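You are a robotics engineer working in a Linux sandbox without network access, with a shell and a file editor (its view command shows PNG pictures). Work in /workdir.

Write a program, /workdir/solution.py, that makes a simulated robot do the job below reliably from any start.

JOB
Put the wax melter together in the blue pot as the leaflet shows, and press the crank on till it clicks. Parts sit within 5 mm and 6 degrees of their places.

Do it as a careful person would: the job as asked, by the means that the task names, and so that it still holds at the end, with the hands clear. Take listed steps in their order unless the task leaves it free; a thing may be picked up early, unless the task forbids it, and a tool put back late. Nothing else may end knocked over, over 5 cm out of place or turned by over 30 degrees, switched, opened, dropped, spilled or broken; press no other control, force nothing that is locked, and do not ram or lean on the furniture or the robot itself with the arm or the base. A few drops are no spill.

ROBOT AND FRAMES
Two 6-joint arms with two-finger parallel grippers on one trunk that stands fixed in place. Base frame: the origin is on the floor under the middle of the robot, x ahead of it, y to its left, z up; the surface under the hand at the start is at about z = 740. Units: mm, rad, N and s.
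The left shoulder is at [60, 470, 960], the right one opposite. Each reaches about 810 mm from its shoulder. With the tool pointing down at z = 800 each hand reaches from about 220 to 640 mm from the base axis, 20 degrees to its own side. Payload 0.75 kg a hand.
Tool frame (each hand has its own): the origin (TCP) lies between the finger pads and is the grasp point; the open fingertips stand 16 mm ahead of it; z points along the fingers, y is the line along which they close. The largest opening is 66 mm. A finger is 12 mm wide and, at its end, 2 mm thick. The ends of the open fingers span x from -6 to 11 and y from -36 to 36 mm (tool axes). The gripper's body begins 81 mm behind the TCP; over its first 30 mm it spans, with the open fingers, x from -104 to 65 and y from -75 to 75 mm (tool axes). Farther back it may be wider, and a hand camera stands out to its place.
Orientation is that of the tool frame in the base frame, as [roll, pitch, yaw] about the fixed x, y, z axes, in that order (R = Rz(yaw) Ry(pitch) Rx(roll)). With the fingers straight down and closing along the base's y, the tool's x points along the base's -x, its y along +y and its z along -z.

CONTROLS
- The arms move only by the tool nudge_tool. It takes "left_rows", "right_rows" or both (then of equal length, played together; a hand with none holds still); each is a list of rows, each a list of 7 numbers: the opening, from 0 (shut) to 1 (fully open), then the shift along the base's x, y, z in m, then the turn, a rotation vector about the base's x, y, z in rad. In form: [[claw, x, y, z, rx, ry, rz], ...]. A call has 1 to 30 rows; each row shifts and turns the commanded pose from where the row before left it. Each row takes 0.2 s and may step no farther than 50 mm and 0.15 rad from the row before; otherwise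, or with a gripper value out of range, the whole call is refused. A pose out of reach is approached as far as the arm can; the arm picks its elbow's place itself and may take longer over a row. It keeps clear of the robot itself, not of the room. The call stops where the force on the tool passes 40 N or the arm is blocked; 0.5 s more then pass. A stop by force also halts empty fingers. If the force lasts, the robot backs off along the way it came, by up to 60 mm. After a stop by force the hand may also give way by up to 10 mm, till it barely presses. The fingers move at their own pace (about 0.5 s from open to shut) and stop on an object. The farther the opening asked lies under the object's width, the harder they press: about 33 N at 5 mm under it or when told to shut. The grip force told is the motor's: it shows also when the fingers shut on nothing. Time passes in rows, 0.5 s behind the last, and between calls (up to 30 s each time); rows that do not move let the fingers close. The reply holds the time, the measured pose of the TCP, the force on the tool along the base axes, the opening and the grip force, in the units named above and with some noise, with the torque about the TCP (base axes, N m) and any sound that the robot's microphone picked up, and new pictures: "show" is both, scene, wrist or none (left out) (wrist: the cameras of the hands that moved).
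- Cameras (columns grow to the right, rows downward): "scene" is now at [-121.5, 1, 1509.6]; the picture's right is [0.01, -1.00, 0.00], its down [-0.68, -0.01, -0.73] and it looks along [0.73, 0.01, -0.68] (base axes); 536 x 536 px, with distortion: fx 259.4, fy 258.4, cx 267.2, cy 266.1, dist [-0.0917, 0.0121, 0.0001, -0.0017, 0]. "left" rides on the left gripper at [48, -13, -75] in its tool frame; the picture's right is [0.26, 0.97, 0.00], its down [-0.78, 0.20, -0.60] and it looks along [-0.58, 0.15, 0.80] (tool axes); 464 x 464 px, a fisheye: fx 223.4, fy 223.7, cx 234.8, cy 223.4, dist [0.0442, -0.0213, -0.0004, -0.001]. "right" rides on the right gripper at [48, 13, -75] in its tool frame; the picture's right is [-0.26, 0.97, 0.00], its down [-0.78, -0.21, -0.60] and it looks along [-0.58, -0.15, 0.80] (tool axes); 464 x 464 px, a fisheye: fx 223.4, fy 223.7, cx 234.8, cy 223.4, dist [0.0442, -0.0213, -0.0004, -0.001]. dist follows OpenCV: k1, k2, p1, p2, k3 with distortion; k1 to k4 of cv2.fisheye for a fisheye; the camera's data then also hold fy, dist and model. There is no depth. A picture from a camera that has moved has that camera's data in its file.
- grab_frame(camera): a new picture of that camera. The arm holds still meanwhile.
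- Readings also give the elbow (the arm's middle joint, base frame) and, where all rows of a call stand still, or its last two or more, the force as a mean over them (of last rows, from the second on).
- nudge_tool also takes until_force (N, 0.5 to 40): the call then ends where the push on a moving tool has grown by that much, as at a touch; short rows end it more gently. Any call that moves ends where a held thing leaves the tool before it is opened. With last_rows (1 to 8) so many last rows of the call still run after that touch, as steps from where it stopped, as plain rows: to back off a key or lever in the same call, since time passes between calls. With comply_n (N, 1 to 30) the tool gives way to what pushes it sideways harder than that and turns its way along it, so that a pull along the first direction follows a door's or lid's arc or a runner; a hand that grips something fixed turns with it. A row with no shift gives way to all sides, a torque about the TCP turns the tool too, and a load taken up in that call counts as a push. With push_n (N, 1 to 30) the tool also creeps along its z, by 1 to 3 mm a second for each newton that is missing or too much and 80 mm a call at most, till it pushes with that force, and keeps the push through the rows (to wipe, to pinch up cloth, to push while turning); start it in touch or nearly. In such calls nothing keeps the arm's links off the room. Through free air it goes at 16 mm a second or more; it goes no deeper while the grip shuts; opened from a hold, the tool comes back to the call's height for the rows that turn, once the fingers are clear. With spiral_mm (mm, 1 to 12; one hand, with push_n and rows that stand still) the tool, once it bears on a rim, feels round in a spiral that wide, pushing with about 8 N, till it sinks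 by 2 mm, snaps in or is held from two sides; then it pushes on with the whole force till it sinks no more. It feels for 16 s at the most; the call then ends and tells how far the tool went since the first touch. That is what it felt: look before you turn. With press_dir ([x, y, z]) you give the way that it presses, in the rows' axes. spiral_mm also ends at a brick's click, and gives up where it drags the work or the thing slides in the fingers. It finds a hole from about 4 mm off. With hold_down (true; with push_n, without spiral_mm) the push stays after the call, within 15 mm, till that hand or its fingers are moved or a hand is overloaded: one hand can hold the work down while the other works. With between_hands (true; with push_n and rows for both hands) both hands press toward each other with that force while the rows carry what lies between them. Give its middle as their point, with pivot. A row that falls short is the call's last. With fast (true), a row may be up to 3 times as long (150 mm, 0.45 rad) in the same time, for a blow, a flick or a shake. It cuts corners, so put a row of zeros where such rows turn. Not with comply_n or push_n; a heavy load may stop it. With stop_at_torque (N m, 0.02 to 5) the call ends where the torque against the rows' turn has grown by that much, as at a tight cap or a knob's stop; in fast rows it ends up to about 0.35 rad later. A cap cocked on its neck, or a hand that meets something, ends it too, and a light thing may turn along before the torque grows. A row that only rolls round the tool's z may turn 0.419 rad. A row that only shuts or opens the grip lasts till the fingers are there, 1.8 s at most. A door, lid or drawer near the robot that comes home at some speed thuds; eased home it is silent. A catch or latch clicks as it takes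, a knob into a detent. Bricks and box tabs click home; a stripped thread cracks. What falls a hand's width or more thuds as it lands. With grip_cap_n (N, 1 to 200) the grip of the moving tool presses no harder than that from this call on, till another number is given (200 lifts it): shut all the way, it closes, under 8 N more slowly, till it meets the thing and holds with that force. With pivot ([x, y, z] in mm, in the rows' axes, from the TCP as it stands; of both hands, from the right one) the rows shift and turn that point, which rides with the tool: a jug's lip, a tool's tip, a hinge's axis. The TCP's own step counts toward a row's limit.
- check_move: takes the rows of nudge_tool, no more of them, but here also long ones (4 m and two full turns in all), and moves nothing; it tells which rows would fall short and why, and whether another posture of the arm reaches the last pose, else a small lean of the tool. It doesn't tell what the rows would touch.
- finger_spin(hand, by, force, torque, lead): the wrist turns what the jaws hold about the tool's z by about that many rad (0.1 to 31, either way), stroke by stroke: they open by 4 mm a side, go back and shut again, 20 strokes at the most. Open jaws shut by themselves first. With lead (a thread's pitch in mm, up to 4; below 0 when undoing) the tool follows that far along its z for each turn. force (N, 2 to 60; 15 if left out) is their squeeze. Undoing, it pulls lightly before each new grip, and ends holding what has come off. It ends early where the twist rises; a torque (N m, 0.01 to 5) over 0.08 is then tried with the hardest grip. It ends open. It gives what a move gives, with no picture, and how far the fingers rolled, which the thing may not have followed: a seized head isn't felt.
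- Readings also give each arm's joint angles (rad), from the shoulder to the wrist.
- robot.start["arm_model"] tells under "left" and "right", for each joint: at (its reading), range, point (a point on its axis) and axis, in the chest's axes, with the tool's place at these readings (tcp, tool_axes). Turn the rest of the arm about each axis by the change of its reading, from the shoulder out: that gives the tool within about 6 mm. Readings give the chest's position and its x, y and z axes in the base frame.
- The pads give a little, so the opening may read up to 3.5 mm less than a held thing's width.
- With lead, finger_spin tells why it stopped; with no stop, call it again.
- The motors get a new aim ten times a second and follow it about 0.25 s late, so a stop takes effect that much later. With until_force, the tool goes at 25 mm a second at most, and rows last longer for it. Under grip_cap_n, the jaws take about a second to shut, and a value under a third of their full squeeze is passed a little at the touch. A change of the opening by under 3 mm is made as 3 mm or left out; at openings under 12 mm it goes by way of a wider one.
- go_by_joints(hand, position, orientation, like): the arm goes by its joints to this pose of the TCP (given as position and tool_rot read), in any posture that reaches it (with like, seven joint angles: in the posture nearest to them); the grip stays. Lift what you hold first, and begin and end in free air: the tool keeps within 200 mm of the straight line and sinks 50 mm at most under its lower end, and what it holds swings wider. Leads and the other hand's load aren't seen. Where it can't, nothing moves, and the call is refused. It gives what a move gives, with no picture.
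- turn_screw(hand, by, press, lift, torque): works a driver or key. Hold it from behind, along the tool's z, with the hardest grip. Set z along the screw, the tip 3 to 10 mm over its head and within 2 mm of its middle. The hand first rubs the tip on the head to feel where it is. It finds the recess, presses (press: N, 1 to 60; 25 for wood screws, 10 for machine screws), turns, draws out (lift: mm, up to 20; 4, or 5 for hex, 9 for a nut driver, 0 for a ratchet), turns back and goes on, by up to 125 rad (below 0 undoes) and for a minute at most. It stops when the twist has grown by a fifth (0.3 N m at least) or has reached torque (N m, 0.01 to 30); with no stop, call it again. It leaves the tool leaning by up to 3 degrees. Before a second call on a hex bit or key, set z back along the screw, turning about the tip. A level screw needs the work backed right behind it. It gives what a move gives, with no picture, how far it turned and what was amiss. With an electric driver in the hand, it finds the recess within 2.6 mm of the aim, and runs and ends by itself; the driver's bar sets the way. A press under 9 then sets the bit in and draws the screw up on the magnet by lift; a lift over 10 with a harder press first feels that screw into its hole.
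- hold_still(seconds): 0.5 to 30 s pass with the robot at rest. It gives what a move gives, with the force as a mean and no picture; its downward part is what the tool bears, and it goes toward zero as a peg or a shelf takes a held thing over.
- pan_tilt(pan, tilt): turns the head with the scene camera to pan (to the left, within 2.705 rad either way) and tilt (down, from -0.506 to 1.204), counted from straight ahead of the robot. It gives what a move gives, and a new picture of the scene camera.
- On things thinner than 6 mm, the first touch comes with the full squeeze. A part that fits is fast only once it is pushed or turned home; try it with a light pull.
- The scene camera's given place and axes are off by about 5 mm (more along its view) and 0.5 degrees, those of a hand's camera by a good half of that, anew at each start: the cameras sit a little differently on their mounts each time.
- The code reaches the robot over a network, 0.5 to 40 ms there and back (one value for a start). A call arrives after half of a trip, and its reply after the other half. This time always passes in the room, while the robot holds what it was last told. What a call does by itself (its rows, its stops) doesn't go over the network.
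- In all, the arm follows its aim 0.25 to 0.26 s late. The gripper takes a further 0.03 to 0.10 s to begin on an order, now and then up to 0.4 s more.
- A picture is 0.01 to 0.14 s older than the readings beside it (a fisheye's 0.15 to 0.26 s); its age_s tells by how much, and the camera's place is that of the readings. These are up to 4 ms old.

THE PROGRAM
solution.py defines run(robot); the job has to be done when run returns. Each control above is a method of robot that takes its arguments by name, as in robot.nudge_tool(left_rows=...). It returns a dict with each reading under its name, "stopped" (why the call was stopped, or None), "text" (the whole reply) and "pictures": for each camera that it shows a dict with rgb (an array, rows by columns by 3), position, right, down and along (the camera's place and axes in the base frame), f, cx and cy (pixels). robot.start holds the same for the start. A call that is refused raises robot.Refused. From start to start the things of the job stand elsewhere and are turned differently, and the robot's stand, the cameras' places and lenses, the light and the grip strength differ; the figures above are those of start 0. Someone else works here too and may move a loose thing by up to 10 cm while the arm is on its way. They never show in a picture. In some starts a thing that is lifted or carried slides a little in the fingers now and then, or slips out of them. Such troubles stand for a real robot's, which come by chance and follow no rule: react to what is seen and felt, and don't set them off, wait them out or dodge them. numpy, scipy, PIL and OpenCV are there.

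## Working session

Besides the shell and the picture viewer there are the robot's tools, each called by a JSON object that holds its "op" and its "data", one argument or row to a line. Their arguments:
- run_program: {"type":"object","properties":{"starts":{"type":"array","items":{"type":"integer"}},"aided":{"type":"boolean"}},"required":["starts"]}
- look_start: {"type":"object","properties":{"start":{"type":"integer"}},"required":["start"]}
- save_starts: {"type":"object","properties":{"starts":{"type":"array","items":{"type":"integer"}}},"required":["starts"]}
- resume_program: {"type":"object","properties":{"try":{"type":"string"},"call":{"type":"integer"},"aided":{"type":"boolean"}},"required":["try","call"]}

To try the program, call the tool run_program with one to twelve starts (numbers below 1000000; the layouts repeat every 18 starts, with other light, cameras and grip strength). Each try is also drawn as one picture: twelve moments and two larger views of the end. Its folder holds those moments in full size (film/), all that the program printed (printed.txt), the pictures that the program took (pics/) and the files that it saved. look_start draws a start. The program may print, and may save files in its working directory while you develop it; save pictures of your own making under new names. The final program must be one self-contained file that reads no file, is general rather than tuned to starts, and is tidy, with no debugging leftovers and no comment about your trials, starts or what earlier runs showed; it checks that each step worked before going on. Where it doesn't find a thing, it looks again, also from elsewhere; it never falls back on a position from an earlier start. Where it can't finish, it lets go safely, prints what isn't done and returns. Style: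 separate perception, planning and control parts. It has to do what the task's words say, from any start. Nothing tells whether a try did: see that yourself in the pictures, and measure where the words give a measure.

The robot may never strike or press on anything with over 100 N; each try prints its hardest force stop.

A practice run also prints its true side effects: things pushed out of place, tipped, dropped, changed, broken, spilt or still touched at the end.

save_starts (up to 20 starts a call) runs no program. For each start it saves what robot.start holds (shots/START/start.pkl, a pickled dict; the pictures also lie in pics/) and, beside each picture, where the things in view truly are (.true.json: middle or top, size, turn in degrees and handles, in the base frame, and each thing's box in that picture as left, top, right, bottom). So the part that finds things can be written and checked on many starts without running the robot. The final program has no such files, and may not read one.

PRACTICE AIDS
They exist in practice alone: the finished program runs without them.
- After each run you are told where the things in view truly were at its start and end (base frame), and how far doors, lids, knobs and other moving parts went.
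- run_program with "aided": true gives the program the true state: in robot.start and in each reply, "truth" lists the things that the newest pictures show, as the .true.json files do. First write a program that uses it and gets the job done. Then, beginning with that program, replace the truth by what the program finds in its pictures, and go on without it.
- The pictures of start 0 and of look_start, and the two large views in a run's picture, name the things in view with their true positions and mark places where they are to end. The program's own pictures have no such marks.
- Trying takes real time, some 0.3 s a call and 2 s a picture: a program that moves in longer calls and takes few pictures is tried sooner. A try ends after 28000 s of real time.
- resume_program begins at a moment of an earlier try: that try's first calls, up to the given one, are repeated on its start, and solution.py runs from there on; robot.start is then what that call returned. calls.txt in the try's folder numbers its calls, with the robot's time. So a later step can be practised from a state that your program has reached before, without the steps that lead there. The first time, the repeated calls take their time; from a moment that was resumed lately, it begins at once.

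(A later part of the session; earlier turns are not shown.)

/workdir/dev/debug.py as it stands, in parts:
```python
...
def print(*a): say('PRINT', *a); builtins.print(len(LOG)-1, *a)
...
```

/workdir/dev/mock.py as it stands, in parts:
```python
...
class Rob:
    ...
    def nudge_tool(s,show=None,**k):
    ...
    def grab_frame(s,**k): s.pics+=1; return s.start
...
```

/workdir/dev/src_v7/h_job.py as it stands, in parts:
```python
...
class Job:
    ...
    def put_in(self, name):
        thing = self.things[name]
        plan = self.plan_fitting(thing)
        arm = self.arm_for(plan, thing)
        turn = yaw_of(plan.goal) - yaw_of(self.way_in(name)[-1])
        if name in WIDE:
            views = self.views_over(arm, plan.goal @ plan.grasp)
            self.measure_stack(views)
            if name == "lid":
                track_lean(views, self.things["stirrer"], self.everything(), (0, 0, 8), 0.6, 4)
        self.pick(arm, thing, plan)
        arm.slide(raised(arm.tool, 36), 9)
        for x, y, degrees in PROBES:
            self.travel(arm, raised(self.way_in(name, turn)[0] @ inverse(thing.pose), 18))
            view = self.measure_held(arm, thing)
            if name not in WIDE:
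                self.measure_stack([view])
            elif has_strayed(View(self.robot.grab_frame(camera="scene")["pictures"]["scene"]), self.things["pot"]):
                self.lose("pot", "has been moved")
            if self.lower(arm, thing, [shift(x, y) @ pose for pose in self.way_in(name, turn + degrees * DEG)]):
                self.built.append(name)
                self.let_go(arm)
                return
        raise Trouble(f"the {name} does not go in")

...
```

```bash
cd /workdir && ls runs/022_start122/pics | grep png | tr '\n' ' '; echo; grep -v nudge runs/022_start122/calls.txt | tr '\n' ';' | sed 's/grab_frame/g/g'; echo; ls runs/022_start120/pics | grep png | tr '\n' ' '; echo; grep -v nudge runs/022_start120/calls.txt | tr '\n' ';' | sed 's/grab_frame/g/g'
```

```text
000_left.png 000_right.png 000_scene.png 004_scene.png 006_left.png 009_left.png 011_left.png 014_left.png 016_left.png 019_left.png 021_left.png 024_left.png 026_left.png 030_left.png 032_left.png 037_right.png 040_right.png 042_right.png 045_right.png 047_right.png 050_right.png 053_right.png 056_right.png 058_right.png 061_right.png 063_right.png 066_right.png 068_right.png 084_right.png 087_right.png 089_right.png 092_right.png 107_right.png 110_right.png 115_left.png 117_left.png 122_left.png 124_left.png 138_left.png 140_scene.png 155_left.png 157_left.png 159_left.png 161_left.png 165_left.png 167_left.png 178_left.png 179_scene.png 198_left.png 200_left.png 203_right.png 205_right.png 216_right.png 230_right.png 232_right.png 235_right.png 237_right.png 240_right.png 242_right.png 252_right.png 253_scene.png 272_right.png 275_right.png 278_left.png 280_left.png 291_left.png 305_left.png 307_left.png 310_left.png 312_left.png 324_left.png 338_left.png 341_left.png 344_right.png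 346_right.png 359_right.png 361_right.png 365_right.png 367_right.png 384_right.png 386_right.png 388_right.png 390_right.png 394_left.png 396_left.png 398_left.png 400_left.png 403_left.png 405_left.png 407_left.png 409_left.png 412_left.png 414_left.png 425_left.png 440_left.png 442_left.png 445_right.png 447_right.png 454_right.png 465_right.png 467_right.png 470_right.png 472_right.png 482_right.png 495_right.png 497_right.png 499_right.png 501_right.png 514_right.png 516_right.png 550_right.png 552_right.png 
3 8.2 s pan_tilt;114 240.5 s g;150 289.7 s g;219 391.2 s g;472 862.5 s check_move;477 873.0 s check_move;
000_left.png 000_right.png 000_scene.png 004_scene.png 006_left.png 009_left.png 011_left.png 014_left.png 016_left.png 019_left.png 021_left.png 024_left.png 026_left.png 029_left.png 031_left.png 036_right.png 038_right.png 041_right.png 044_right.png 046_right.png 049_right.png 051_right.png 054_right.png 056_right.png 059_right.png 061_right.png 064_right.png 066_right.png 083_right.png 085_right.png 090_left.png 095_left.png 099_left.png 101_left.png 113_left.png 114_scene.png 130_left.png 132_left.png 135_left.png 137_left.png 139_left.png 141_left.png 152_left.png 153_scene.png 174_left.png 176_left.png 181_right.png 183_right.png 194_right.png 206_right.png 208_right.png 210_right.png 212_right.png 215_right.png 218_right.png 228_right.png 230_scene.png 250_right.png 252_right.png 255_left.png 257_left.png 269_left.png 284_left.png 286_left.png 289_left.png 292_left.png 302_left.png 315_left.png 317_left.png 319_left.png 321_left.png 335_left.png 337_left.png 340_right.png 342_right.png 357_right.png 361_right.png 366_right.png 370_right.png 372_right.png 374_right.png 384_right.png 405_right.png 407_right.png 411_right.png 413_right.png 425_right.png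 427_right.png 429_right.png 432_right.png 434_right.png 436_right.png 448_right.png 457_right.png 459_right.png 470_right.png 480_right.png 482_right.png 484_right.png 486_right.png 501_right.png 503_right.png 541_right.png 543_right.png 
3 7.3 s pan_tilt;93 209.9 s g;129 258.9 s g;200 356.5 s g;462 768.6 s check_move;470 782.3 s check_move;
```

```bash
cd /workdir && python3 - <<'E'
from PIL import Image, ImageDraw
def sheet(run,names,out):
    W=400
    im=Image.new('RGB',(W*4,W*((len(names)+3)//4)))
    for i,n in enumerate(names):
        p=Image.open(f'runs/{run}/pics/{n}.png').convert('RGB').resize((W,W))
        ImageDraw.Draw(p).text((4,4),n,fill='yellow')
        im.paste(p,(i%4*W,i//4*W))
    im.save(out)
sheet('022_start122','346_right 359_right 361_right 365_right 367_right 384_right 386_right 398_left 405_left 412_left 425_left 442_left'.split(),'/tmp/s122.png')
sheet('022_start120','342_right 357_right 366_right 374_right 413_right 425_right 429_right 436_right'.split(),'/tmp/s120.png')
E
```

```text
(no output)
```

View /tmp/s122.png

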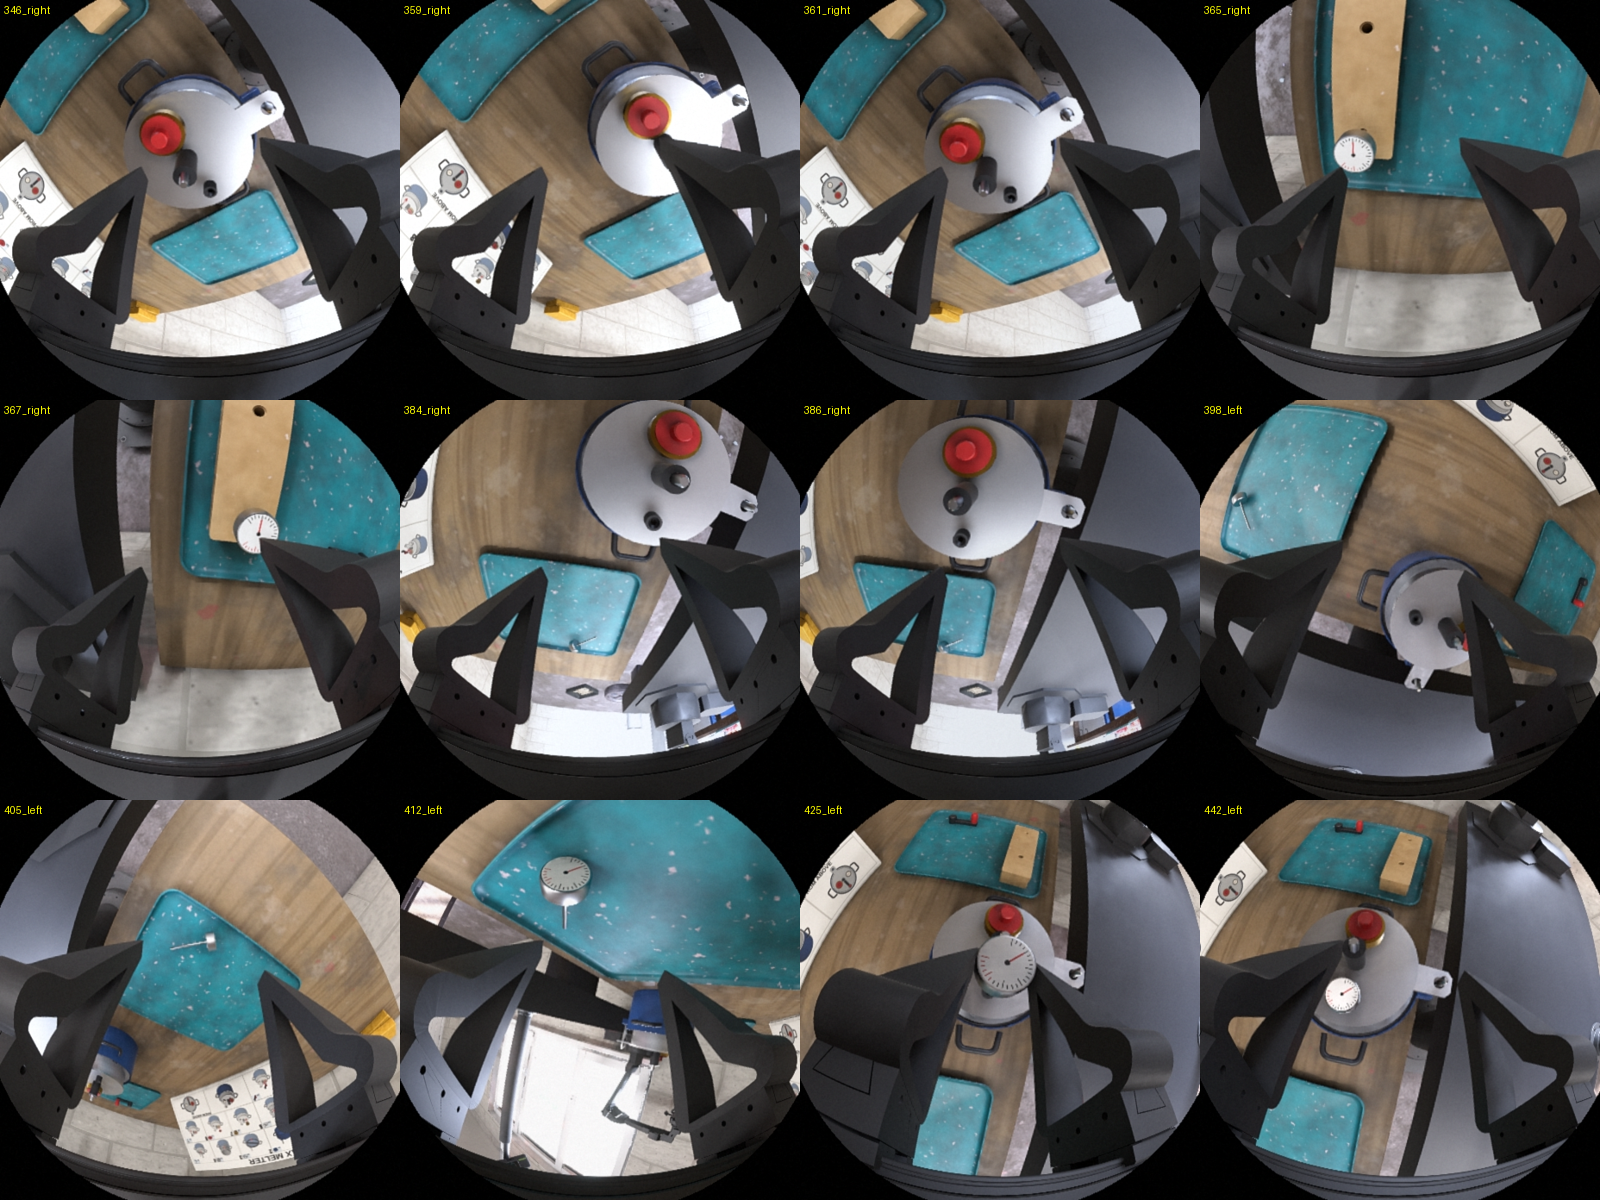

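View /tmp/s120.png

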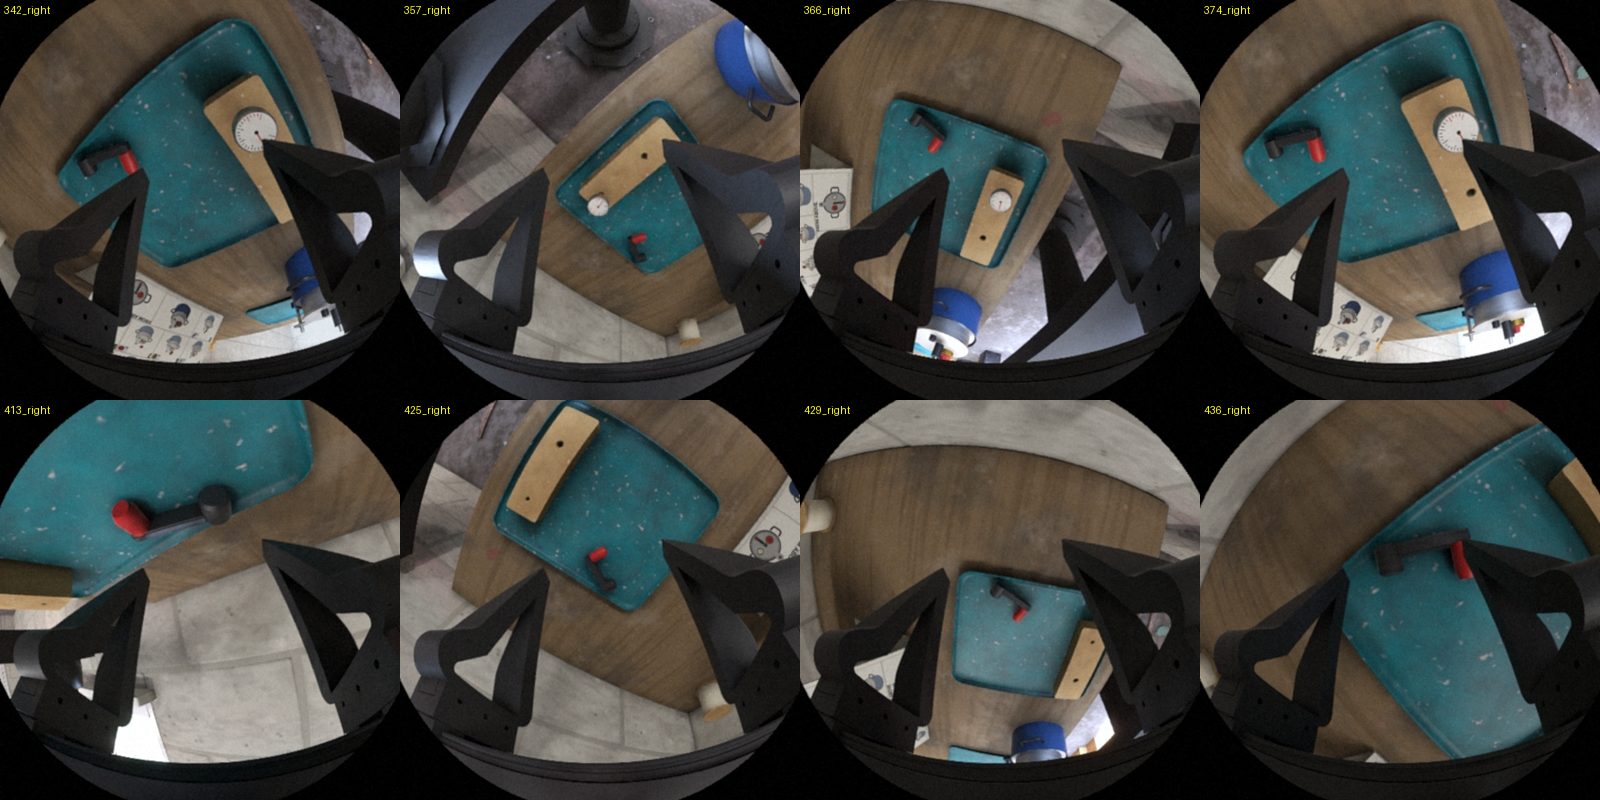

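```bash
cd /workdir && sed -n 295,360p runs/022_start122/calls.txt | awk '{printf "%s:%s ", $1,$2} END{print ""}'; ls runs/022_start122/film; cat runs/022_start122/pics/367_right.json | head -c 900; echo; cat dev/probe3.py; cat src/g_control.py
```

```text
295:504.1 296:505.8 297:506.8 298:507.8 299:509.2 300:509.9 301:511.3 302:512.0 303:518.5 304:522.3 305:523.0 306:524.4 307:525.1 308:527.2 309:528.5 310:530.3 311:531.2 312:532.2 313:533.1 314:534.0 315:535.0 316:536.7 317:537.9 318:539.4 319:540.1 320:541.5 321:542.2 322:551.2 323:551.9 324:553.9 325:554.6 326:556.0 327:556.7 328:558.2 329:559.5 330:560.9 331:562.0 332:562.9 333:564.3 334:566.0 335:568.2 336:574.3 337:575.8 338:576.9 339:578.2 340:580.0 341:581.1 342:582.7 343:583.4 344:585.2 345:585.9 346:590.1 347:590.8 348:594.4 349:595.1 350:599.7 351:604.3 352:605.0 353:608.8 354:609.5 355:612.3 356:613.0 357:617.0 358:617.7 359:651.6 360:652.4 
00_0s.png
01_37s.png
02_70s.png
03_124s.png
04_182s.png
05_240s.png
06_290s.png
07_391s.png
08_538s.png
09_738s.png
10_819s.png
11_930s.png
{"position": [250.7, -318.9, 932.8], "right": [0.9926, 0.1215, -0.001], "down": [0.0952, -0.7724, 0.6279], "along": [0.0755, -0.6233, -0.7783], "f": 223.4, "cx": 234.8, "cy": 223.4, "fy": 223.7, "dist": [0.0442, -0.0213, -0.0004, -0.001], "model": "fisheye", "age_s": 0.173}


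# ---- practice: let the stalked things go on purpose, to exercise the recovery
CASE = {}
def _init(s, r, robot):
    rng = np.random.RandomState(int(abs(robot.start['pictures']['scene']['rgb'].astype(int).sum())) % 100000)
    CASE.update(stirrer=rng.uniform(0, 30), thermometer=rng.uniform(0, 30)); print(CASE)
wrap(Job, '__init__', _init)
TRIES = 4
_travel = Job.travel
def travel(s, arm, pose):
    t = s.held(arm)
    how = CASE.pop(t.name, None) if t and not is_lying(s.taken_from) else None
    if not how: return _travel(s, arm, pose)
    arm.slide(raised(arm.tool, how), 20)
    arm.grip(arm.opening + 5); arm.back_off((0, 0, 20)); arm.grip(0)
    raise Trouble(f'INJECTED {t.name}')
Job.travel = travel
# =============================================================================
# Control
# =============================================================================

STIFFNESS = np.array([43.0, 265.0, 227.0, 10.0, 37.0, 10.0])  # N m per rad of lead
FINE_JOINTS = [1, 3, 4, 5]
STILL = np.zeros(6)


def lead_at(hand, q, side):
    """How far the command must lead each joint against its sag and, to a side, its friction."""
    lever = length((apply(forward_kinematics(hand, q), (0, 0, -100)) - SHOULDER[hand])[:2]) / 100
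    sag = np.array([0, 4.5 - 4.9 * lever, -10, 0, 1, 0])
    friction = np.array([5, 2.8 * lever - 1.5, 8.5, 1.5, 2, 4])
    return (sag + side * friction) / 1000


def fell_short(reply):
    return "short" in reply.get("text", "")


def play(moves, **options):
    """Have one arm, or both at once, make its steps and come to rest; returns the last reply."""
    count = 1 + max(map(len, moves.values()))
    rows = {arm.hand + "_rows": arm.rows(steps + [STILL] * (count - len(steps))) for arm, steps in moves.items()}
    for first in range(0, count, 30):
        reply = next(iter(moves)).robot.nudge_tool(**{k: v[first:first + 30] for k, v in rows.items()}, **options)
        for arm in moves:
            arm.read(reply)
        if reply["stopped"] or fell_short(reply):
            raise Trouble(f"a move was cut short ({reply['stopped'] or 'out of reach'})")
    return reply


class Arm:
    """One soft arm.  Poses given to it and read from it are true poses of the tool."""

    def __init__(self, robot, hand):
        self.robot, self.hand = robot, hand
        self.errors = ArmErrors(hand)
        self.clicked = False
        self.read(robot.start)
        self.claw = FULL_OPENING
        self.bias = np.zeros(6)
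        self.command = self.q - np.array([0, 14, 6, 0, 1, 0]) / 1000

    def read(self, reply):
        axes = Rotation.from_euler("xyz", reply[self.hand + "_tool_rot"]).as_matrix()
        self.reading = pose_of(reply[self.hand + "_position"], axes)
        self.q = inverse_kinematics(self.hand, self.reading)
        self.opening = reply[self.hand + "_gripper_width"]
        self.clicked |= any(sound in reply.get("text", "") for sound in ("snap", "click"))
        if reply.get("stopped") or fell_short(reply):
            self.command = self.q + self.bias + lead_at(self.hand, self.q, 0)

    @property
    def tool(self):
        return self.errors.tool(self.q)

    def rows(self, steps):
        return [[self.claw / FULL_OPENING, *map(float, step / (1000, 1000, 1000, 1, 1, 1))] for step in steps]

    def can_pass(self, poses):
        """Whether the robot's own body leaves the hand room at each of the poses."""
        readings = [self.reading] + [forward_kinematics(self.hand, self.angles(pose)) for pose in poses]
        steps = [difference(*pair) for pair in zip(readings, readings[1:])]
        return not fell_short(self.robot.check_move(**{self.hand + "_rows": self.rows(steps)}))

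    def look(self):
        reply = play({self: []}, show="wrist")
        return View(reply["pictures"][self.hand], self.errors, self.reading, self.opening)

    def grip(self, opening):
        opening = float(np.clip(opening, 0, FULL_OPENING))
        if opening != self.claw:
            self.claw = opening
            play({self: [STILL] * 2})

    def still_holds(self):
        play({self: [STILL] * 2})
        return self.opening > 0.8

    def angles(self, pose):
        return self.errors.angles(within_reach(self.errors, pose))

    def steps_along(self, path, extra=0.0):
        """The steps of the command that lead through joint angles."""
        steps, last, side = [], self.q, np.zeros(6)
        for q in path:
            side = np.clip(side + (q - last) / 0.003, -1, 1)
            command = q + self.bias + lead_at(self.hand, q, side) + extra
            step = difference(*(forward_kinematics(self.hand, c) for c in (self.command, command)))
            count = int(max(length(step[:3]) / 48, length(step[3:]) / 0.145)) + 1
            steps += [step / count] * count
            last, self.command = q, command
        return steps

    def follow(self, path, free=True, extra=0.0):
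        """Pass through joint angles; in free air, learn from where the joints come to rest."""
        play({self: self.steps_along(path, extra)})
        if free:
            error = path[-1] - self.q
            self.bias = np.clip(self.bias + 0.8 * error - 0.55 * np.clip(error, -0.007, 0.007), -0.08, 0.08)

    def line(self, start, end, pace):
        """Joint angles along a straight line, about pace mm apart."""
        way = difference(start, end)
        count = int(max(length(way[:3]), 200 * length(way[3:])) / pace) + 1
        return [self.angles(displaced(start, way * (k + 1) / count)) for k in range(count)]

    def slide(self, pose, pace=15.0, free=True):
        """Move in a straight line, by pace mm a row."""
        self.follow(self.line(self.tool, pose, pace), free)

    def swing(self, pose, pace=0.12):
        """Move joint by joint, by pace rad a row, without dipping on the way."""
        first, last = self.q, self.angles(pose)
        count = int(np.max(abs(last - first) * (1.8, 1.5, 1, 1, 1, 1)) / pace) + 1
        heights = np.linspace(self.tool[2, 3], pose[2, 3], count + 1)
        path = []
        for q, z in zip(np.linspace(first, last, count + 1)[1:-1], heights[1:]):
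            between = self.errors.tool(q)
            path.append(q if between[2, 3] > z else self.angles(at_height(between, z)))
        self.follow(path + [last])

    def miss(self, pose, point):
        """From where a point of the tool frame is to where it would be at pose."""
        return apply(pose, point) - apply(self.tool, point)

    def creep(self, pose, point, free=True):
        """Close a small miss by shoulder and wrist, while friction keeps the other joints still."""
        rates = self.errors.jacobian(self.q, point)[np.ix_([0, 1, 2, 5], FINE_JOINTS)]
        wanted = np.append(self.miss(pose, point), difference(self.tool, pose)[5])
        weighted = rates.T * (1, 1, 1, 80 ** 2)
        q = self.q.copy()
        q[FINE_JOINTS] += np.linalg.solve(weighted @ rates + 400 * np.eye(4), weighted @ wanted)
        self.follow([q], free)

    def settle(self, pose, point=PAD, tolerance=1.0):
        """Bring a point of the tool frame to where it would be at pose."""
        self.slide(pose, 10)
        if length(self.miss(pose, point)) > 5:
            self.slide(pose)
        for _ in range(4):
            if length(self.miss(pose, point) * (1, 1, 0.4)) < tolerance:
                break
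            self.creep(pose, point)

    def sink(self, pose, point):
        """Go down to a pose by short moves, till something holds the hand up; returns the way left."""
        start = self.tool
        way = difference(start, pose)
        count = int(length(way[:3]) / 16) + 1
        for k in range(count):
            stage = displaced(start, way * (k + 1) / count)
            if length(way[:3]) < 11:
                self.creep(stage, point, free=False)
            else:
                self.slide(stage, 6, free=False)
            if self.miss(stage, point)[2] < -7:
                break
        return -self.miss(pose, point)[2]

    def enter(self, pose, point):
        """Feel a held thing into the narrow place that it meets at pose; tells whether it is in."""
        if self.miss(pose, point)[2] < -26 and self.sink(raised(pose, 14), point) > 7:
            return False
        for depths in ((1, 7, 8), (1, 7, 11, 14)):
            self.settle(raised(pose, 4), point)
            for depth in depths:
                self.creep(raised(pose, -depth), point, free=False)
                if self.miss(pose, point)[2] > 3.5:
                    return True
        return False

    def press(self, point, forces):
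        """Bear down on a point of the tool frame with one force after the other, till something clicks."""
        q = self.q
        for force in forces:
            torques = -force * self.errors.jacobian(self.q, point)[2] / 1000
            self.follow([q], False, torques / STIFFNESS + (0, 0.012, 0.007, 0, 0, 0))
            if self.clicked:
                break

    def relax(self):
        self.follow([self.q], free=False)

    def back_off(self, way=(0, 0, 40)):
        self.slide(shift(*way) @ self.tool, 10)


def shove(starts, way):
    """Move both hands together by a way; each makes up for what it lags behind."""
    count = int(length(way) / 20) + 1
    aims, lags = {arm: arm.tool for arm in starts}, dict.fromkeys(starts, np.zeros(3))
    for share in [*np.linspace(0, 1, count + 1), 1]:
        goals = {arm: shift(*share * way) @ pose for arm, pose in starts.items()}
        last, aims = aims, {arm: shift(*lags[arm]) @ goals[arm] for arm in starts}
        play({arm: arm.steps_along(arm.line(last[arm], aims[arm], 5)) for arm in starts})
        lags = {arm: 0.6 * (lags[arm] + arm.miss(goals[arm], PAD)) for arm in starts}
```

```bash
cd /workdir && cmp solution.py dev/final_v7.py && cat > solution.py <<'E'
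def run(robot):
    print(robot.start['text'][:900])
    robot.grab_frame(camera='right')
    robot.grab_frame(camera='scene')
    for k in range(3):
        r = robot.nudge_tool(right_rows=[[0,0,0,0,0,0,0]]*2, show='wrist')
        print(r['text'][:700])
E
```

```text
(no output)
```

{"op": "resume_program", "data": {
  "try": "022_start122",
  "call": 336
}}

```text
start 122: the program ran to its end; ended at 577 s after 5 calls; force stops 0; side effects: melt thermo is still touched; picture: runs/023_start122/film.png
truly, at the start (base frame, mm): water pot middle [434.0, -24.0, 807.0], turned 92.0 degrees; trivet middle [328.0, 242.0, 751.0], turned -90.0 degrees; wax pot middle [466.0, 306.0, 791.0], turned -90.0 degrees; stirrer middle [289.0, -264.0, 820.0], turned -90.0 degrees; melter lid middle [428.0, -274.0, 766.0], turned -90.0 degrees; wax strainer middle [464.0, 181.0, 760.0], turned -47.0 degrees; stopper middle [313.0, 352.0, 755.0], turned -90.0 degrees; dial thermometer middle [289.0, -355.0, 784.0], turned -90.0 degrees; crank middle [442.0, -384.0, 762.0], turned -90.0 degrees; stirrer block middle [289.0, -294.0, 760.0], turned -90.0 degrees; pot tray middle [398.0, 270.0, 746.0], turned -90.0 degrees; lid tray middle [384.0, -309.0, 746.0], turned -90.0 degrees; melter leaflet middle [724.0, -39.0, 873.0], turned -105.0 degrees
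truly, at the end (base frame, mm): water pot middle [284.0, -16.0, 807.0], turned 92.0 degrees; trivet middle [296.0, -17.0, 752.0], turned -89.0 degrees; wax pot middle [296.0, -17.0, 807.0], turned -130.0 degrees; stirrer middle [295.0, -17.0, 835.0], turned -88.0 degrees; melter lid middle [277.0, -17.0, 870.0], turned 91.0 degrees; wax strainer middle [296.0, -51.0, 855.0], turned -90.0 degrees; stopper middle [296.0, -51.0, 874.0], turned 175.0 degrees; dial thermometer middle [297.0, 31.0, 949.0], turned 92.0 degrees; crank middle [442.0, -384.0, 762.0], turned -90.0 degrees; pot tray middle [398.0, 270.0, 746.0], turned -90.0 degrees; stirrer block middle [288.0, -295.0, 760.0], turned -90.0 degrees; lid tray middle [384.0, -309.0, 746.0], turned -90.0 degrees
5.8, -0.9]
right_torque: [-0.07, -0.01, -0.07]
right_gripper_width: 28.1
right_gripper_force: 32.9
right_joint angles: [1.14, 0.834, 0.0, 0.478, -0.047, 1.824, -0.855]
right_elbow: [170.0, -232.1, 1117.1]
right joints allow a turn about the tool's z of: [3.84, -2.094]
chest position: [0.2, 0.1, 960.2]
chest axes: [[1.0, 0.0, 0.0], [0.0, 1.0, 0.0], [0.0, 0.0, 1.0]]
head pan, tilt: [0.002, 0.92]
clock: 575.3
left_position: [326.2, 464.9, 1081.2]
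left_tool_rot: [3.136, -0.016, -3.103]
left_ft_force: [5.6, -0.8, 3.0]
left_mean force: [5.3, -0.63, 2.54]
left_torque: [-0.01, -0.01, -0.06]
left_gripper_width: 65.9
left_gripper_force: 0.1
left_joint angles: [0.023, -0.295, 0.0, 1.81, -0.003, 1.642, 0.059]
left_elbow: [30.0, 471.1, 1263.9]
right_position: [299.9, 29.0, 994.4]
right_tool_rot: [-3.106, -0.03, -1.161]
right_ft_force: [-0.2, -3.7, -0.8]
right_mean force: [-1.93, -3.95, -0.76]
right_torque: [-0.1, -0.04, -0.08]
right_gripper_width: 28.1
right_gripper_force: 33.3
right_joint angles: [1.14, 0.834, 0.0, 0.478, -0.047, 1.824, -0.855]
right_elbow: [170.0, -232.1, 1117.1]
right joint
clock: 576.2
left_position: [326.2, 464.9, 1081.2]
left_tool_rot: [3.136, -0.016, -3.103]
left_ft_force: [4.7, -0.1, 2.5]
left_mean force: [5.16, -0.63, 2.59]
left_torque: [0.01, -0.04, -0.1]
left_gripper_width: 65.9
left_gripper_force: 0.1
left_joint angles: [0.023, -0.295, 0.0, 1.81, -0.003, 1.642, 0.059]
left_elbow: [30.0, 471.1, 1263.9]
right_position: [299.9, 29.0, 994.4]
right_tool_rot: [-3.106, -0.03, -1.161]
right_ft_force: [-1.3, -4.6, -0.7]
right_mean force: [-1.79, -3.75, -0.9]
right_torque: [-0.11, -0.02, -0.09]
right_gripper_width: 28.1
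right_gripper_force: 33.0
right_joint angles: [1.14, 0.834, 0.0, 0.478, -0.047, 1.824, -0.855]
right_elbow: [170.0, -232.1, 1117.1]
right joints
clock: 577.2
left_position: [326.2, 464.9, 1081.2]
left_tool_rot: [3.136, -0.016, -3.103]
left_ft_force: [5.5, -0.2, 1.9]
left_mean force: [5.4, -0.2, 2.53]
left_torque: [-0.06, 0.0, -0.06]
left_gripper_width: 65.9
left_gripper_force: 0.0
left_joint angles: [0.023, -0.295, 0.0, 1.81, -0.003, 1.642, 0.059]
left_elbow: [30.0, 471.1, 1263.9]
right_position: [299.9, 29.0, 994.4]
right_tool_rot: [-3.106, -0.03, -1.161]
right_ft_force: [-2.4, -4.2, -0.5]
right_mean force: [-2.16, -4.28, -1.17]
right_torque: [-0.11, 0.0, -0.09]
right_gripper_width: 28.1
right_gripper_force: 33.0
right_joint angles: [1.14, 0.834, 0.0, 0.478, -0.047, 1.824, -0.855]
right_elbow: [170.0, -232.1, 1117.1]
right joints al
```

{"op": "resume_program", "data": {
  "try": "022_start122",
  "call": 337
}}

```text
start 122: the program ran to its end; ended at 579 s after 5 calls; force stops 0; side effects: melt thermo is still touched; picture: runs/024_start122/film.png
truly, at the start (base frame, mm): water pot middle [434.0, -24.0, 807.0], turned 92.0 degrees; trivet middle [328.0, 242.0, 751.0], turned -90.0 degrees; wax pot middle [466.0, 306.0, 791.0], turned -90.0 degrees; stirrer middle [289.0, -264.0, 820.0], turned -90.0 degrees; melter lid middle [428.0, -274.0, 766.0], turned -90.0 degrees; wax strainer middle [464.0, 181.0, 760.0], turned -47.0 degrees; stopper middle [313.0, 352.0, 755.0], turned -90.0 degrees; dial thermometer middle [289.0, -355.0, 784.0], turned -90.0 degrees; crank middle [442.0, -384.0, 762.0], turned -90.0 degrees; stirrer block middle [289.0, -294.0, 760.0], turned -90.0 degrees; pot tray middle [398.0, 270.0, 746.0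], turned -90.0 degrees; lid tray middle [384.0, -309.0, 746.0], turned -90.0 degrees; melter leaflet middle [724.0, -39.0, 873.0], turned -105.0 degrees
truly, at the end (base frame, mm): water pot middle [284.0, -16.0, 807.0], turned 92.0 degrees; wax pot middle [296.0, -17.0, 807.0], turned -130.0 degrees; stirrer middle [295.0, -17.0, 835.0], turned -88.0 degrees; melter lid middle [277.0, -17.0, 870.0], turned 91.0 degrees; wax strainer middle [296.0, -51.0, 855.0], turned -90.0 degrees; stopper middle [296.0, -51.0, 874.0], turned 175.0 degrees; dial thermometer middle [297.0, 19.0, 922.0], turned 84.0 degrees; crank middle [442.0, -384.0, 762.0], turned -90.0 degrees; pot tray middle [398.0, 270.0, 746.0], turned -90.0 degrees; stirrer block middle [288.0, -295.0, 760.0], turned -90.0 degrees; lid tray middle [384.0, -309.0, 746.0], turned -90.0 degrees; melter leaflet middle [724.0, -39.0, 873.0], turned -105.0 degrees
3, 14.4, 2.3]
right_torque: [-0.03, 0.09, 0.08]
right_gripper_width: 28.6
right_gripper_force: 32.9
right_joint angles: [1.14, 0.78, 0.0, 0.702, -0.051, 1.686, -0.852]
right_elbow: [166.0, -240.1, 1131.1]
right joints allow a turn about the tool's z of: [3.84, -2.094]
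chest position: [0.2, 0.1, 960.2]
chest axes: [[1.0, 0.0, 0.0], [0.0, 1.0, 0.0], [0.0, 0.0, 1.0]]
head pan, tilt: [0.002, 0.92]
clock: 576.6
left_position: [326.2, 464.9, 1081.2]
left_tool_rot: [3.136, -0.016, -3.103]
left_ft_force: [5.6, -0.8, 3.0]
left_mean force: [5.27, -0.61, 2.52]
left_torque: [-0.01, -0.01, -0.06]
left_gripper_width: 65.9
left_gripper_force: 0.1
left_joint angles: [0.023, -0.295, 0.0, 1.81, -0.003, 1.642, 0.059]
left_elbow: [30.0, 471.1, 1263.9]
right_position: [297.8, 22.8, 958.7]
right_tool_rot: [-3.127, -0.054, -1.157]
right_ft_force: [9.2, 16.0, 2.2]
right_mean force: [7.52, 15.83, 2.26]
right_torque: [-0.06, 0.05, 0.07]
right_gripper_width: 28.6
right_gripper_force: 33.3
right_joint angles: [1.14, 0.78, 0.0, 0.702, -0.051, 1.686, -0.852]
right_elbow: [165.9, -239.9, 1132.0]
right joints al
clock: 577.6
left_position: [326.2, 464.9, 1081.2]
left_tool_rot: [3.136, -0.016, -3.103]
left_ft_force: [4.8, -1.2, 2.6]
left_mean force: [5.51, -0.59, 2.51]
left_torque: [0.0, 0.01, -0.12]
left_gripper_width: 65.9
left_gripper_force: 0.0
left_joint angles: [0.023, -0.295, 0.0, 1.81, -0.003, 1.642, 0.059]
left_elbow: [30.0, 471.1, 1263.9]
right_position: [297.8, 22.8, 958.7]
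right_tool_rot: [-3.127, -0.054, -1.157]
right_ft_force: [8.0, 16.6, 2.2]
right_mean force: [7.41, 15.66, 2.04]
right_torque: [-0.06, 0.09, 0.08]
right_gripper_width: 28.6
right_gripper_force: 32.6
right_joint angles: [1.14, 0.78, 0.0, 0.702, -0.051, 1.686, -0.852]
right_elbow: [165.9, -239.9, 1132.0]
right joints allow
clock: 578.5
left_position: [326.2, 464.9, 1081.2]
left_tool_rot: [3.136, -0.016, -3.103]
left_ft_force: [5.5, 0.1, 2.4]
left_mean force: [4.98, -0.24, 2.83]
left_torque: [-0.03, -0.03, -0.1]
left_gripper_width: 65.9
left_gripper_force: 0.1
left_joint angles: [0.023, -0.295, 0.0, 1.81, -0.003, 1.642, 0.059]
left_elbow: [30.0, 471.1, 1263.9]
right_position: [297.8, 22.8, 958.7]
right_tool_rot: [-3.127, -0.054, -1.157]
right_ft_force: [6.9, 15.0, 1.4]
right_mean force: [7.44, 15.83, 2.02]
right_torque: [-0.06, 0.08, 0.03]
right_gripper_width: 28.6
right_gripper_force: 33.0
right_joint angles: [1.14, 0.78, 0.0, 0.702, -0.051, 1.686, -0.852]
right_elbow: [165.9, -239.9, 1132.0]
right joints allo
```

```bash
cd /workdir && cp dev/final_v7.py solution.py; ls runs/023_start122/pics runs/024_start122/pics runs/024_start122/film; head -c 1500 runs/024_start122/printed.txt; python3 - <<'E'
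from PIL import Image, ImageDraw
import glob
fs=sorted(glob.glob('runs/023_start122/pics/*.png'))[-5:-2]+sorted(glob.glob('runs/024_start122/pics/*.png'))[-5:]
W=400
im=Image.new('RGB',(W*4,W*2))
for i,f in enumerate(fs):
    p=Image.open(f).convert('RGB').resize((W,W)); ImageDraw.Draw(p).text((4,4),f[5:],fill='yellow'); im.paste(p,(i%4*W,i//4*W))
im.save('/tmp/r.png')
E
```

```text
runs/023_start122/pics:
380_right.json
380_right.png
381_scene.json
381_scene.png
382_right.json
382_right.png
383_right.json
383_right.png
384_right.json
384_right.png

runs/024_start122/film:
00_568s.png
01_568s.png
02_568s.png
03_576s.png
04_576s.png
05_576s.png
06_576s.png
07_576s.png
08_576s.png
09_579s.png
10_579s.png
11_579s.png

runs/024_start122/pics:
382_right.json
382_right.png
383_scene.json
383_scene.png
384_right.json
384_right.png
385_right.json
385_right.png
386_right.json
386_right.png
clock: 575.6
left_position: [326.2, 464.9, 1081.2]
left_tool_rot: [3.136, -0.016, -3.103]
left_ft_force: [5.6, -0.4, 2.6]
left_torque: [-0.02, -0.02, -0.08]
left_gripper_width: 65.9
left_gripper_force: 0.1
left_joint angles: [0.023, -0.295, 0.0, 1.81, -0.003, 1.642, 0.059]
left_elbow: [30.0, 471.1, 1263.9]
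right_position: [297.8, 22.8, 958.8]
right_tool_rot: [-3.127, -0.054, -1.157]
right_ft_force: [8.3, 14.4, 2.3]
right_torque: [-0.03, 0.09, 0.08]
right_gripper_width: 28.6
right_gripper_force: 32.9
right_joint angles: [1.14, 0.78, 0.0, 0.702, -0.051, 1.686, -0.852]
right_elbow: [166.0, -240.1, 1131.1]
right joints allow a turn about the tool's z of: [3.84, -2.094]
chest position: [0.2, 0.1, 960.2]
chest axes: [[1.0, 0.0, 0.0], [0.0, 1.0, 0.0], [0.0, 0.0, 1.0]]
head pan, tilt: [0.002, 0.92]
clock: 576.6
left_position: [326.2, 464.9, 1081.2]
left_tool_rot: [3.136, -0.016, -3.103]
left_ft_force: [5.6, -0.8, 3.0]
left_mean force: [5.27, -0.61, 2.52]
left_torque: [-0.01, -0.01, -0.06]
left_gripper_width: 65.9
left_gripper_force: 0.1
left_joint angles: [0.023, -0.295, 0.0, 1.81, -0.003, 1.642, 0.059]
left_elbow: [30.0, 471.1, 1263.9]
right_position: [297.8, 22.8, 958.7]
right_tool_rot: [-3.127, -0.054, -1.157]
right_ft_force: [9.2, 16.0, 2.2]
right_mean force: [7.52, 15.83, 2.26]
right_torque: [-0.06, 0.05, 0.07]
right_gripper_width: 28.6
right_gripper_force: 33.3
right_joint angles: [1.14, 0.78, 0.0, 0.702, -0.051, 1.686, -0.852]
right_elbow: [165.9, -239.9, 1132.0]
right joints 
```

View /tmp/r.png

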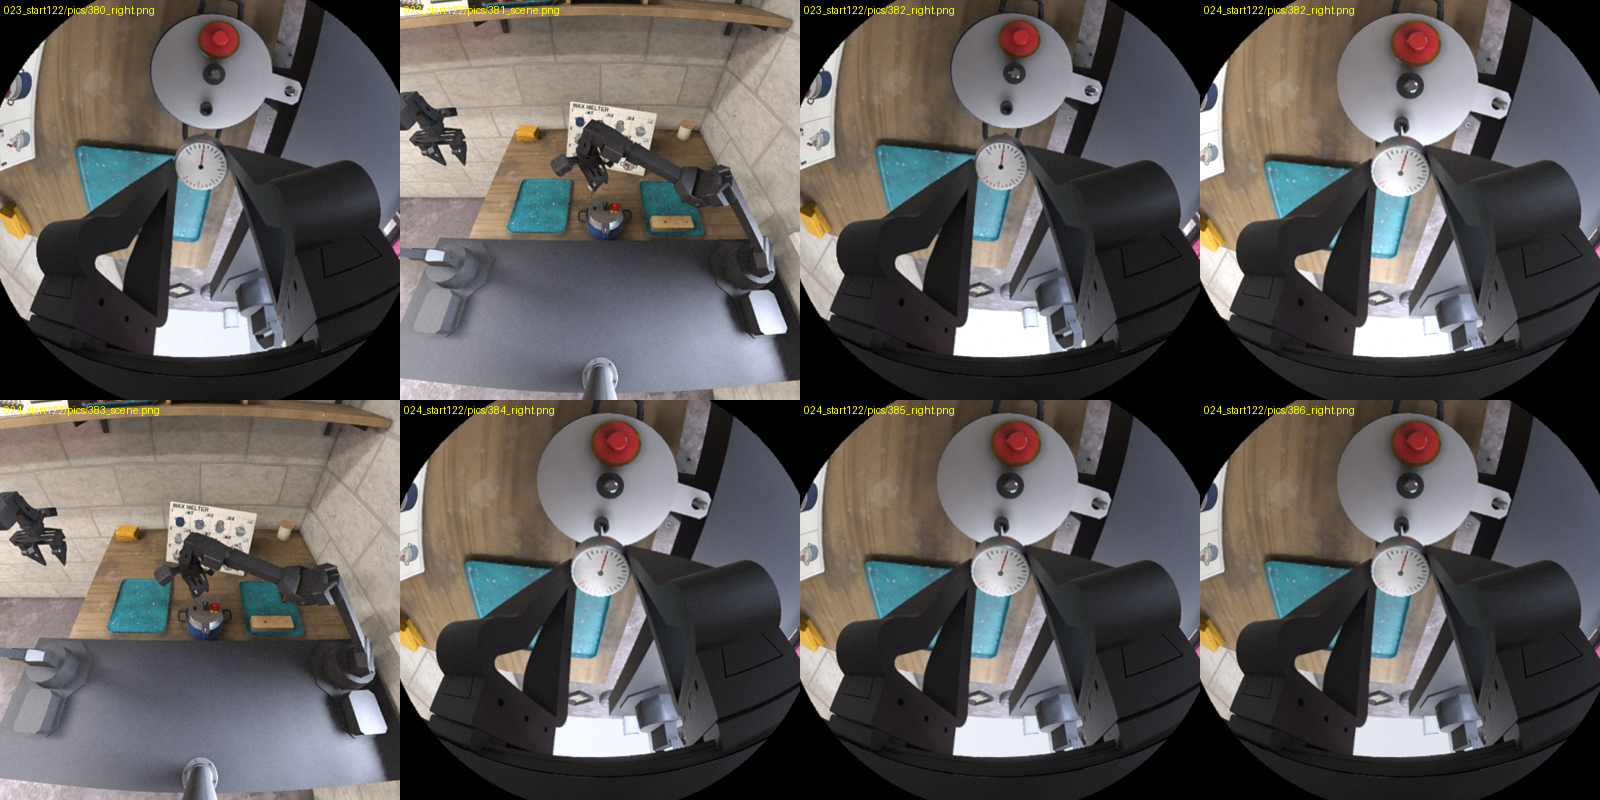

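```bash
cd /workdir && cat src/f_planning.py | sed -n 1,140p; grep -n -i "thermo" src/c_shapes.py src/d_vision.py src/e_search.py
```

```text
# =============================================================================
# Planning
# =============================================================================


class Trouble(Exception):
    """A step cannot go on as planned."""


# The parts in their order, and the way in of each: the points, each on an
# earlier part, at which it enters something narrow, and last its seat.
FITTINGS = {
    "trivet": [("pot", (0, 0, z)) for z in (POT_HEIGHT, 5)],
    "wax pot": [("pot", (0, 0, z)) for z in (POT_HEIGHT, 27.5, 20)],
    "stirrer": [("wax pot", (0, 0, z)) for z in (29, 4)],
    "lid": [("stirrer", (0, 0, 136))] + [("wax pot", (0, 0, z)) for z in (105.5, 95, 88)],
    "strainer": [("lid", (0, PORT_Y, z)) for z in (LID_TOP, -8.6)],
    "stopper": [("strainer", (0, 0, z)) for z in (32, 23.6)],
    "thermometer": [("lid", (0, BOSS_Y, z)) for z in (23.4, -35.3)],
    "crank": [("lid", (0, 0, z)) for z in (58, 48)],
}
# The height of each part that is pressed home, and the forces to try.
PRESSES = {"stopper": (22, (8, 13)), "crank": (21.2, (10, 16, 21, 26, 30, 33))}
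# By how many degrees a part may look turned in its seat before it is set right.
SLACK = {"trivet": 3, "stirrer": 2.5, "thermometer": 3, "crank": 4.5}
ANY_TURN = ("wax pot", "strainer", "stopper")
WIDE = ("trivet", "wax pot", "lid")
SHOVE_GAP = 5.0
LEAST_ANGLES, GREATEST_ANGLES = (-0.45, -0.8, 0.43, -1.7, 0.25, -2.95), (2.0, 1.19, 2.6, 1.7, 2.13, 2.95)
AROUND = np.arange(-180, 180, 22.5) * DEG
ALONG, ACROSS = (0, math.pi), (-math.pi / 2, math.pi / 2)
LEANS = np.array([0] + [s * a for a in (4, 8, 12, 17, 23, 30, 37, 42, 46, 50, 60, 75, 90) for s in (1, -1)]) * DEG


def seat_height(name):
    if name == "pot":
        return TABLE_Z
    base, point = FITTINGS[name][-1]
    return seat_height(base) + point[2]


def holds_at(width, points, headings, frame=shift()):
    """Poses of the pads on a thing, each with the thing's width between them."""
    return [(frame @ tool_pose(point, heading), width) for point in points for heading in headings]


def on_wall(radius, z, angles):
    return [hold for angle in angles for hold in holds_at(3, [(radius, 0, z)], ACROSS, turn_z(angle))]


RIM_HOLDS = on_wall(73.8, 77, [a for a in AROUND if abs(a) > 0.7])
HANDLE_HOLDS = holds_at(7.5, [(0, y, 68) for y in (-HANDLE_Y, HANDLE_Y)], ALONG)
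HOLDS = {
    "trivet": holds_at(10, [(0, y, 7.5) for y in (0, -12, 12, -24, 24)], ACROSS),
    "wax pot": on_wall(59.1, 82, AROUND),
    "stirrer": holds_at(8, [(0, 0, 120)], AROUND),
    "lid": holds_at(20, [(0, 0, 33)], AROUND),
    "strainer": holds_at(40, [(0, 0, 27)], AROUND),
    "stopper": holds_at(14, [(0, 0, 19.7)], AROUND),
    "thermometer": holds_at(30, [(0, 0, 65)], AROUND),
    "crank": holds_at(20, [(0, 0, 11)], [a for a in AROUND if abs(math.sin(a)) < 0.6]),
}
LYING_HOLDS = {
    "stirrer": holds_at(8, [(x, 0, z) for x in (-3, 3) for z in (120, 110, 132, 65)], ALONG),
    "thermometer": HOLDS["thermometer"] + holds_at(30, [(0, 0, -61)], AROUND, turn_x(math.pi)),
    "strainer": holds_at(40, [(0, 0, 24)], AROUND[::2]),
    "stopper": holds_at(34, [(0, 0, 11)], ALONG) + holds_at(14, [(0, 0, 19.7)], ALONG),
    "crank": holds_at(16, [(KNOB_X, y, 25) for y in (-2, 2)], ACROSS)
    + [hold for s in (-1, 1) for hold in holds_at(9, [(-27, 5.2 * s, 0)], ALONG, turn_x(s * math.pi / 2))],
}

Transfer = collections.namedtuple("Transfer", "cost hand grasp width opening goal", defaults=[None] * 5)


def awkwardness(errors, pose):
    """A cost for the arm's posture at a pose; infinite where it cannot go."""
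    q = errors.angles(pose)
    if q is None or any(q < LEAST_ANGLES) or any(q > GREATEST_ANGLES):
        return math.inf
    return 8 * max(0.8 - q[2], 0) ** 2 + 0.05 * q[5] ** 2 + 5 * max(abs(q[5]) - 2.7, q[4] - 2.0, q[1] - 1.1, 0)


def within_reach(errors, pose):
    """The pose, leant outward as little as the arm needs to get there."""
    away = outward(errors.hand, pose[:3, 3])
    for lean in np.arange(0, 70, 2) * DEG:
        leant = displaced(pose, np.array([0, 0, 0, math.sin(away), -math.cos(away), 0]) * lean)
        q = errors.angles(leant)
        if q is not None and q[2] > LEAST_ANGLES[2] and q[4] < GREATEST_ANGLES[4]:
            return leant
    raise Trouble(f"a place is out of the {errors.hand} arm's reach")


def viewpoint(errors, target, roll, lean, z):
    """A pose at height z whose camera looks at the target, or as near to it as it can."""
    hand, target = errors.hand, np.array(target, float)
    for _ in range(40):
        pose = tool_pose(target, outward(hand, target) - SIDE[hand] * roll, lean)
        sight = pose[:3, :3] @ (-0.55, 0.15 * SIDE[hand], 0.82)
        pose[:3, 3] += sight * (z - target[2]) / sight[2]
        if awkwardness(errors, pose) < math.inf:
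            return pose
        away = target[:2] - SHOULDER[hand][:2]
        target[:2] += 15 * unit(away) * np.sign(400 - length(away))
    raise Trouble(f"the {hand} camera cannot be brought to bear")


@functools.lru_cache
def finger_sweep(way):
    """The room that a finger passes through as it opens by that way."""
    return [Convex(np.vstack([solid.corners, solid.corners + (0, way, 0)]), []) for solid in FINGER]


class Obstacles:
    """The edges of the things that stand about, as points."""

    def __init__(self, things):
        eye = np.array([999.0, 0, 0])
        groups = [apply(thing.pose, np.vstack(solid.edges(eye))[:, :3])
                  for thing in things if not thing.holder for solid in thing.solids if solid.edges(eye)]
        self.points = np.vstack(groups)
        self.starts = np.cumsum([0] + [len(group) for group in groups[:-1]])

    def crowding(self, pose, width=0, opening=0):
        """A cost for how near the hand comes to them, and to the floor, as it closes at a pose."""
        points = apply(inverse(pose), self.points)
        folded = np.column_stack([points[:, 0], abs(points[:, 1]) - width / 2, points[:, 2]])
        gaps = np.min([solid.distances(points) for solid in HAND]
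                      + [solid.distances(folded) for solid in finger_sweep((opening - width) / 2)], axis=0)
        floor = min(apply(pose, solid.corners)[:, 2].min() for solid in HAND) - TRAY_Z
        gaps = np.append(np.minimum.reduceat(gaps, self.starts), floor)
        tips = apply(pose, FINGER_BLADE)[:, 2].min() - TRAY_Z
        return (3 * np.clip(1 - gaps / 14, 0, None) ** 2 + 20 * (gaps < 0)).sum() + 0.3 * max(2.5 - tips, 0)

    def clear_height(self, start, end, load=None):
        """The height of the tool at which the hand and its load pass over them between two poses."""
        way, points = end[:2, 3] - start[:2, 3], self.points[:, :2] - start[:2, 3]
        share = np.clip(points @ way / (way @ way + 1e-6), 0, 1)
        aside = length(points - share[:, None] * way) - 15 - 0.7 * length(way) * share * (1 - share)
        corners = np.vstack([HAND_CORNERS] + ([apply(load.pose, load.points[::5])] if load else []))
src/c_shapes.py:2:# part points to the pot's post, and the thermometer's needle along y.
src/c_shapes.py:6:BLOCK_HOLES = {"stirrer": (0, 30, 5), "thermometer": (0, -61, 4.5)}
src/c_shapes.py:8:STALKED = ("stirrer", "thermometer")
src/c_shapes.py:36:    "thermometer": [Turned([(0, 0), (1.8, 0), (1.8, 59), (15, 59), (15, 69.1), (14, DIAL_Z), (0, DIAL_Z)])],
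src/c_shapes.py:57:    "thermometer": [("white", ring(9, DIAL_Z)), ("grey", ring(10, 59))],
src/c_shapes.py:63:            "strainer": 0, "stopper": 0, "thermometer": 0, "crank": 2 * math.pi, "block": math.pi}
src/c_shapes.py:77:    "thermometer": [shift(z=4.5), toppled("thermometer", 180), toppled("thermometer", 90)],
src/e_search.py:197:        if max(score for score, _ in found) > (0.53 if name == "thermometer" else 0.7):
src/e_search.py:244:def find_block(views, thermometer, others):
src/e_search.py:245:    """The wooden block in which the thermometer stands."""
src/e_search.py:246:    block, hole = Thing("block", shift()), shift(*BLOCK_HOLES["thermometer"][:2])
src/e_search.py:247:    poses = [shift(*thermometer.position[:2], TRAY_Z) @ turn_z(yaw) @ inverse(hole) for yaw in FULL_CIRCLE]
src/e_search.py:281:def dial_colours(view, thermometer, points):
src/e_search.py:282:    """Red, green and blue at points (x, y) of the thermometer's dial, and where it is hidden."""
src/e_search.py:283:    seen = apply(view.seen_pose(thermometer), np.dstack([points, np.full(points.shape[:2], DIAL_Z)]))
src/e_search.py:288:def read_dial(views, thermometer):
src/e_search.py:289:    """Turn the thermometer's pose as the red needle points from its black hub."""
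src/e_search.py:295:        red = dial_colours(view, thermometer, square)[0]
src/e_search.py:297:        red, green, blue, hidden = dial_colours(view, thermometer, spokes + (dark * square).sum((0, 1)) / dark.sum())
src/e_search.py:303:    thermometer.put(thermometer.pose @ turn_z(needle), holder=thermometer.holder)
```

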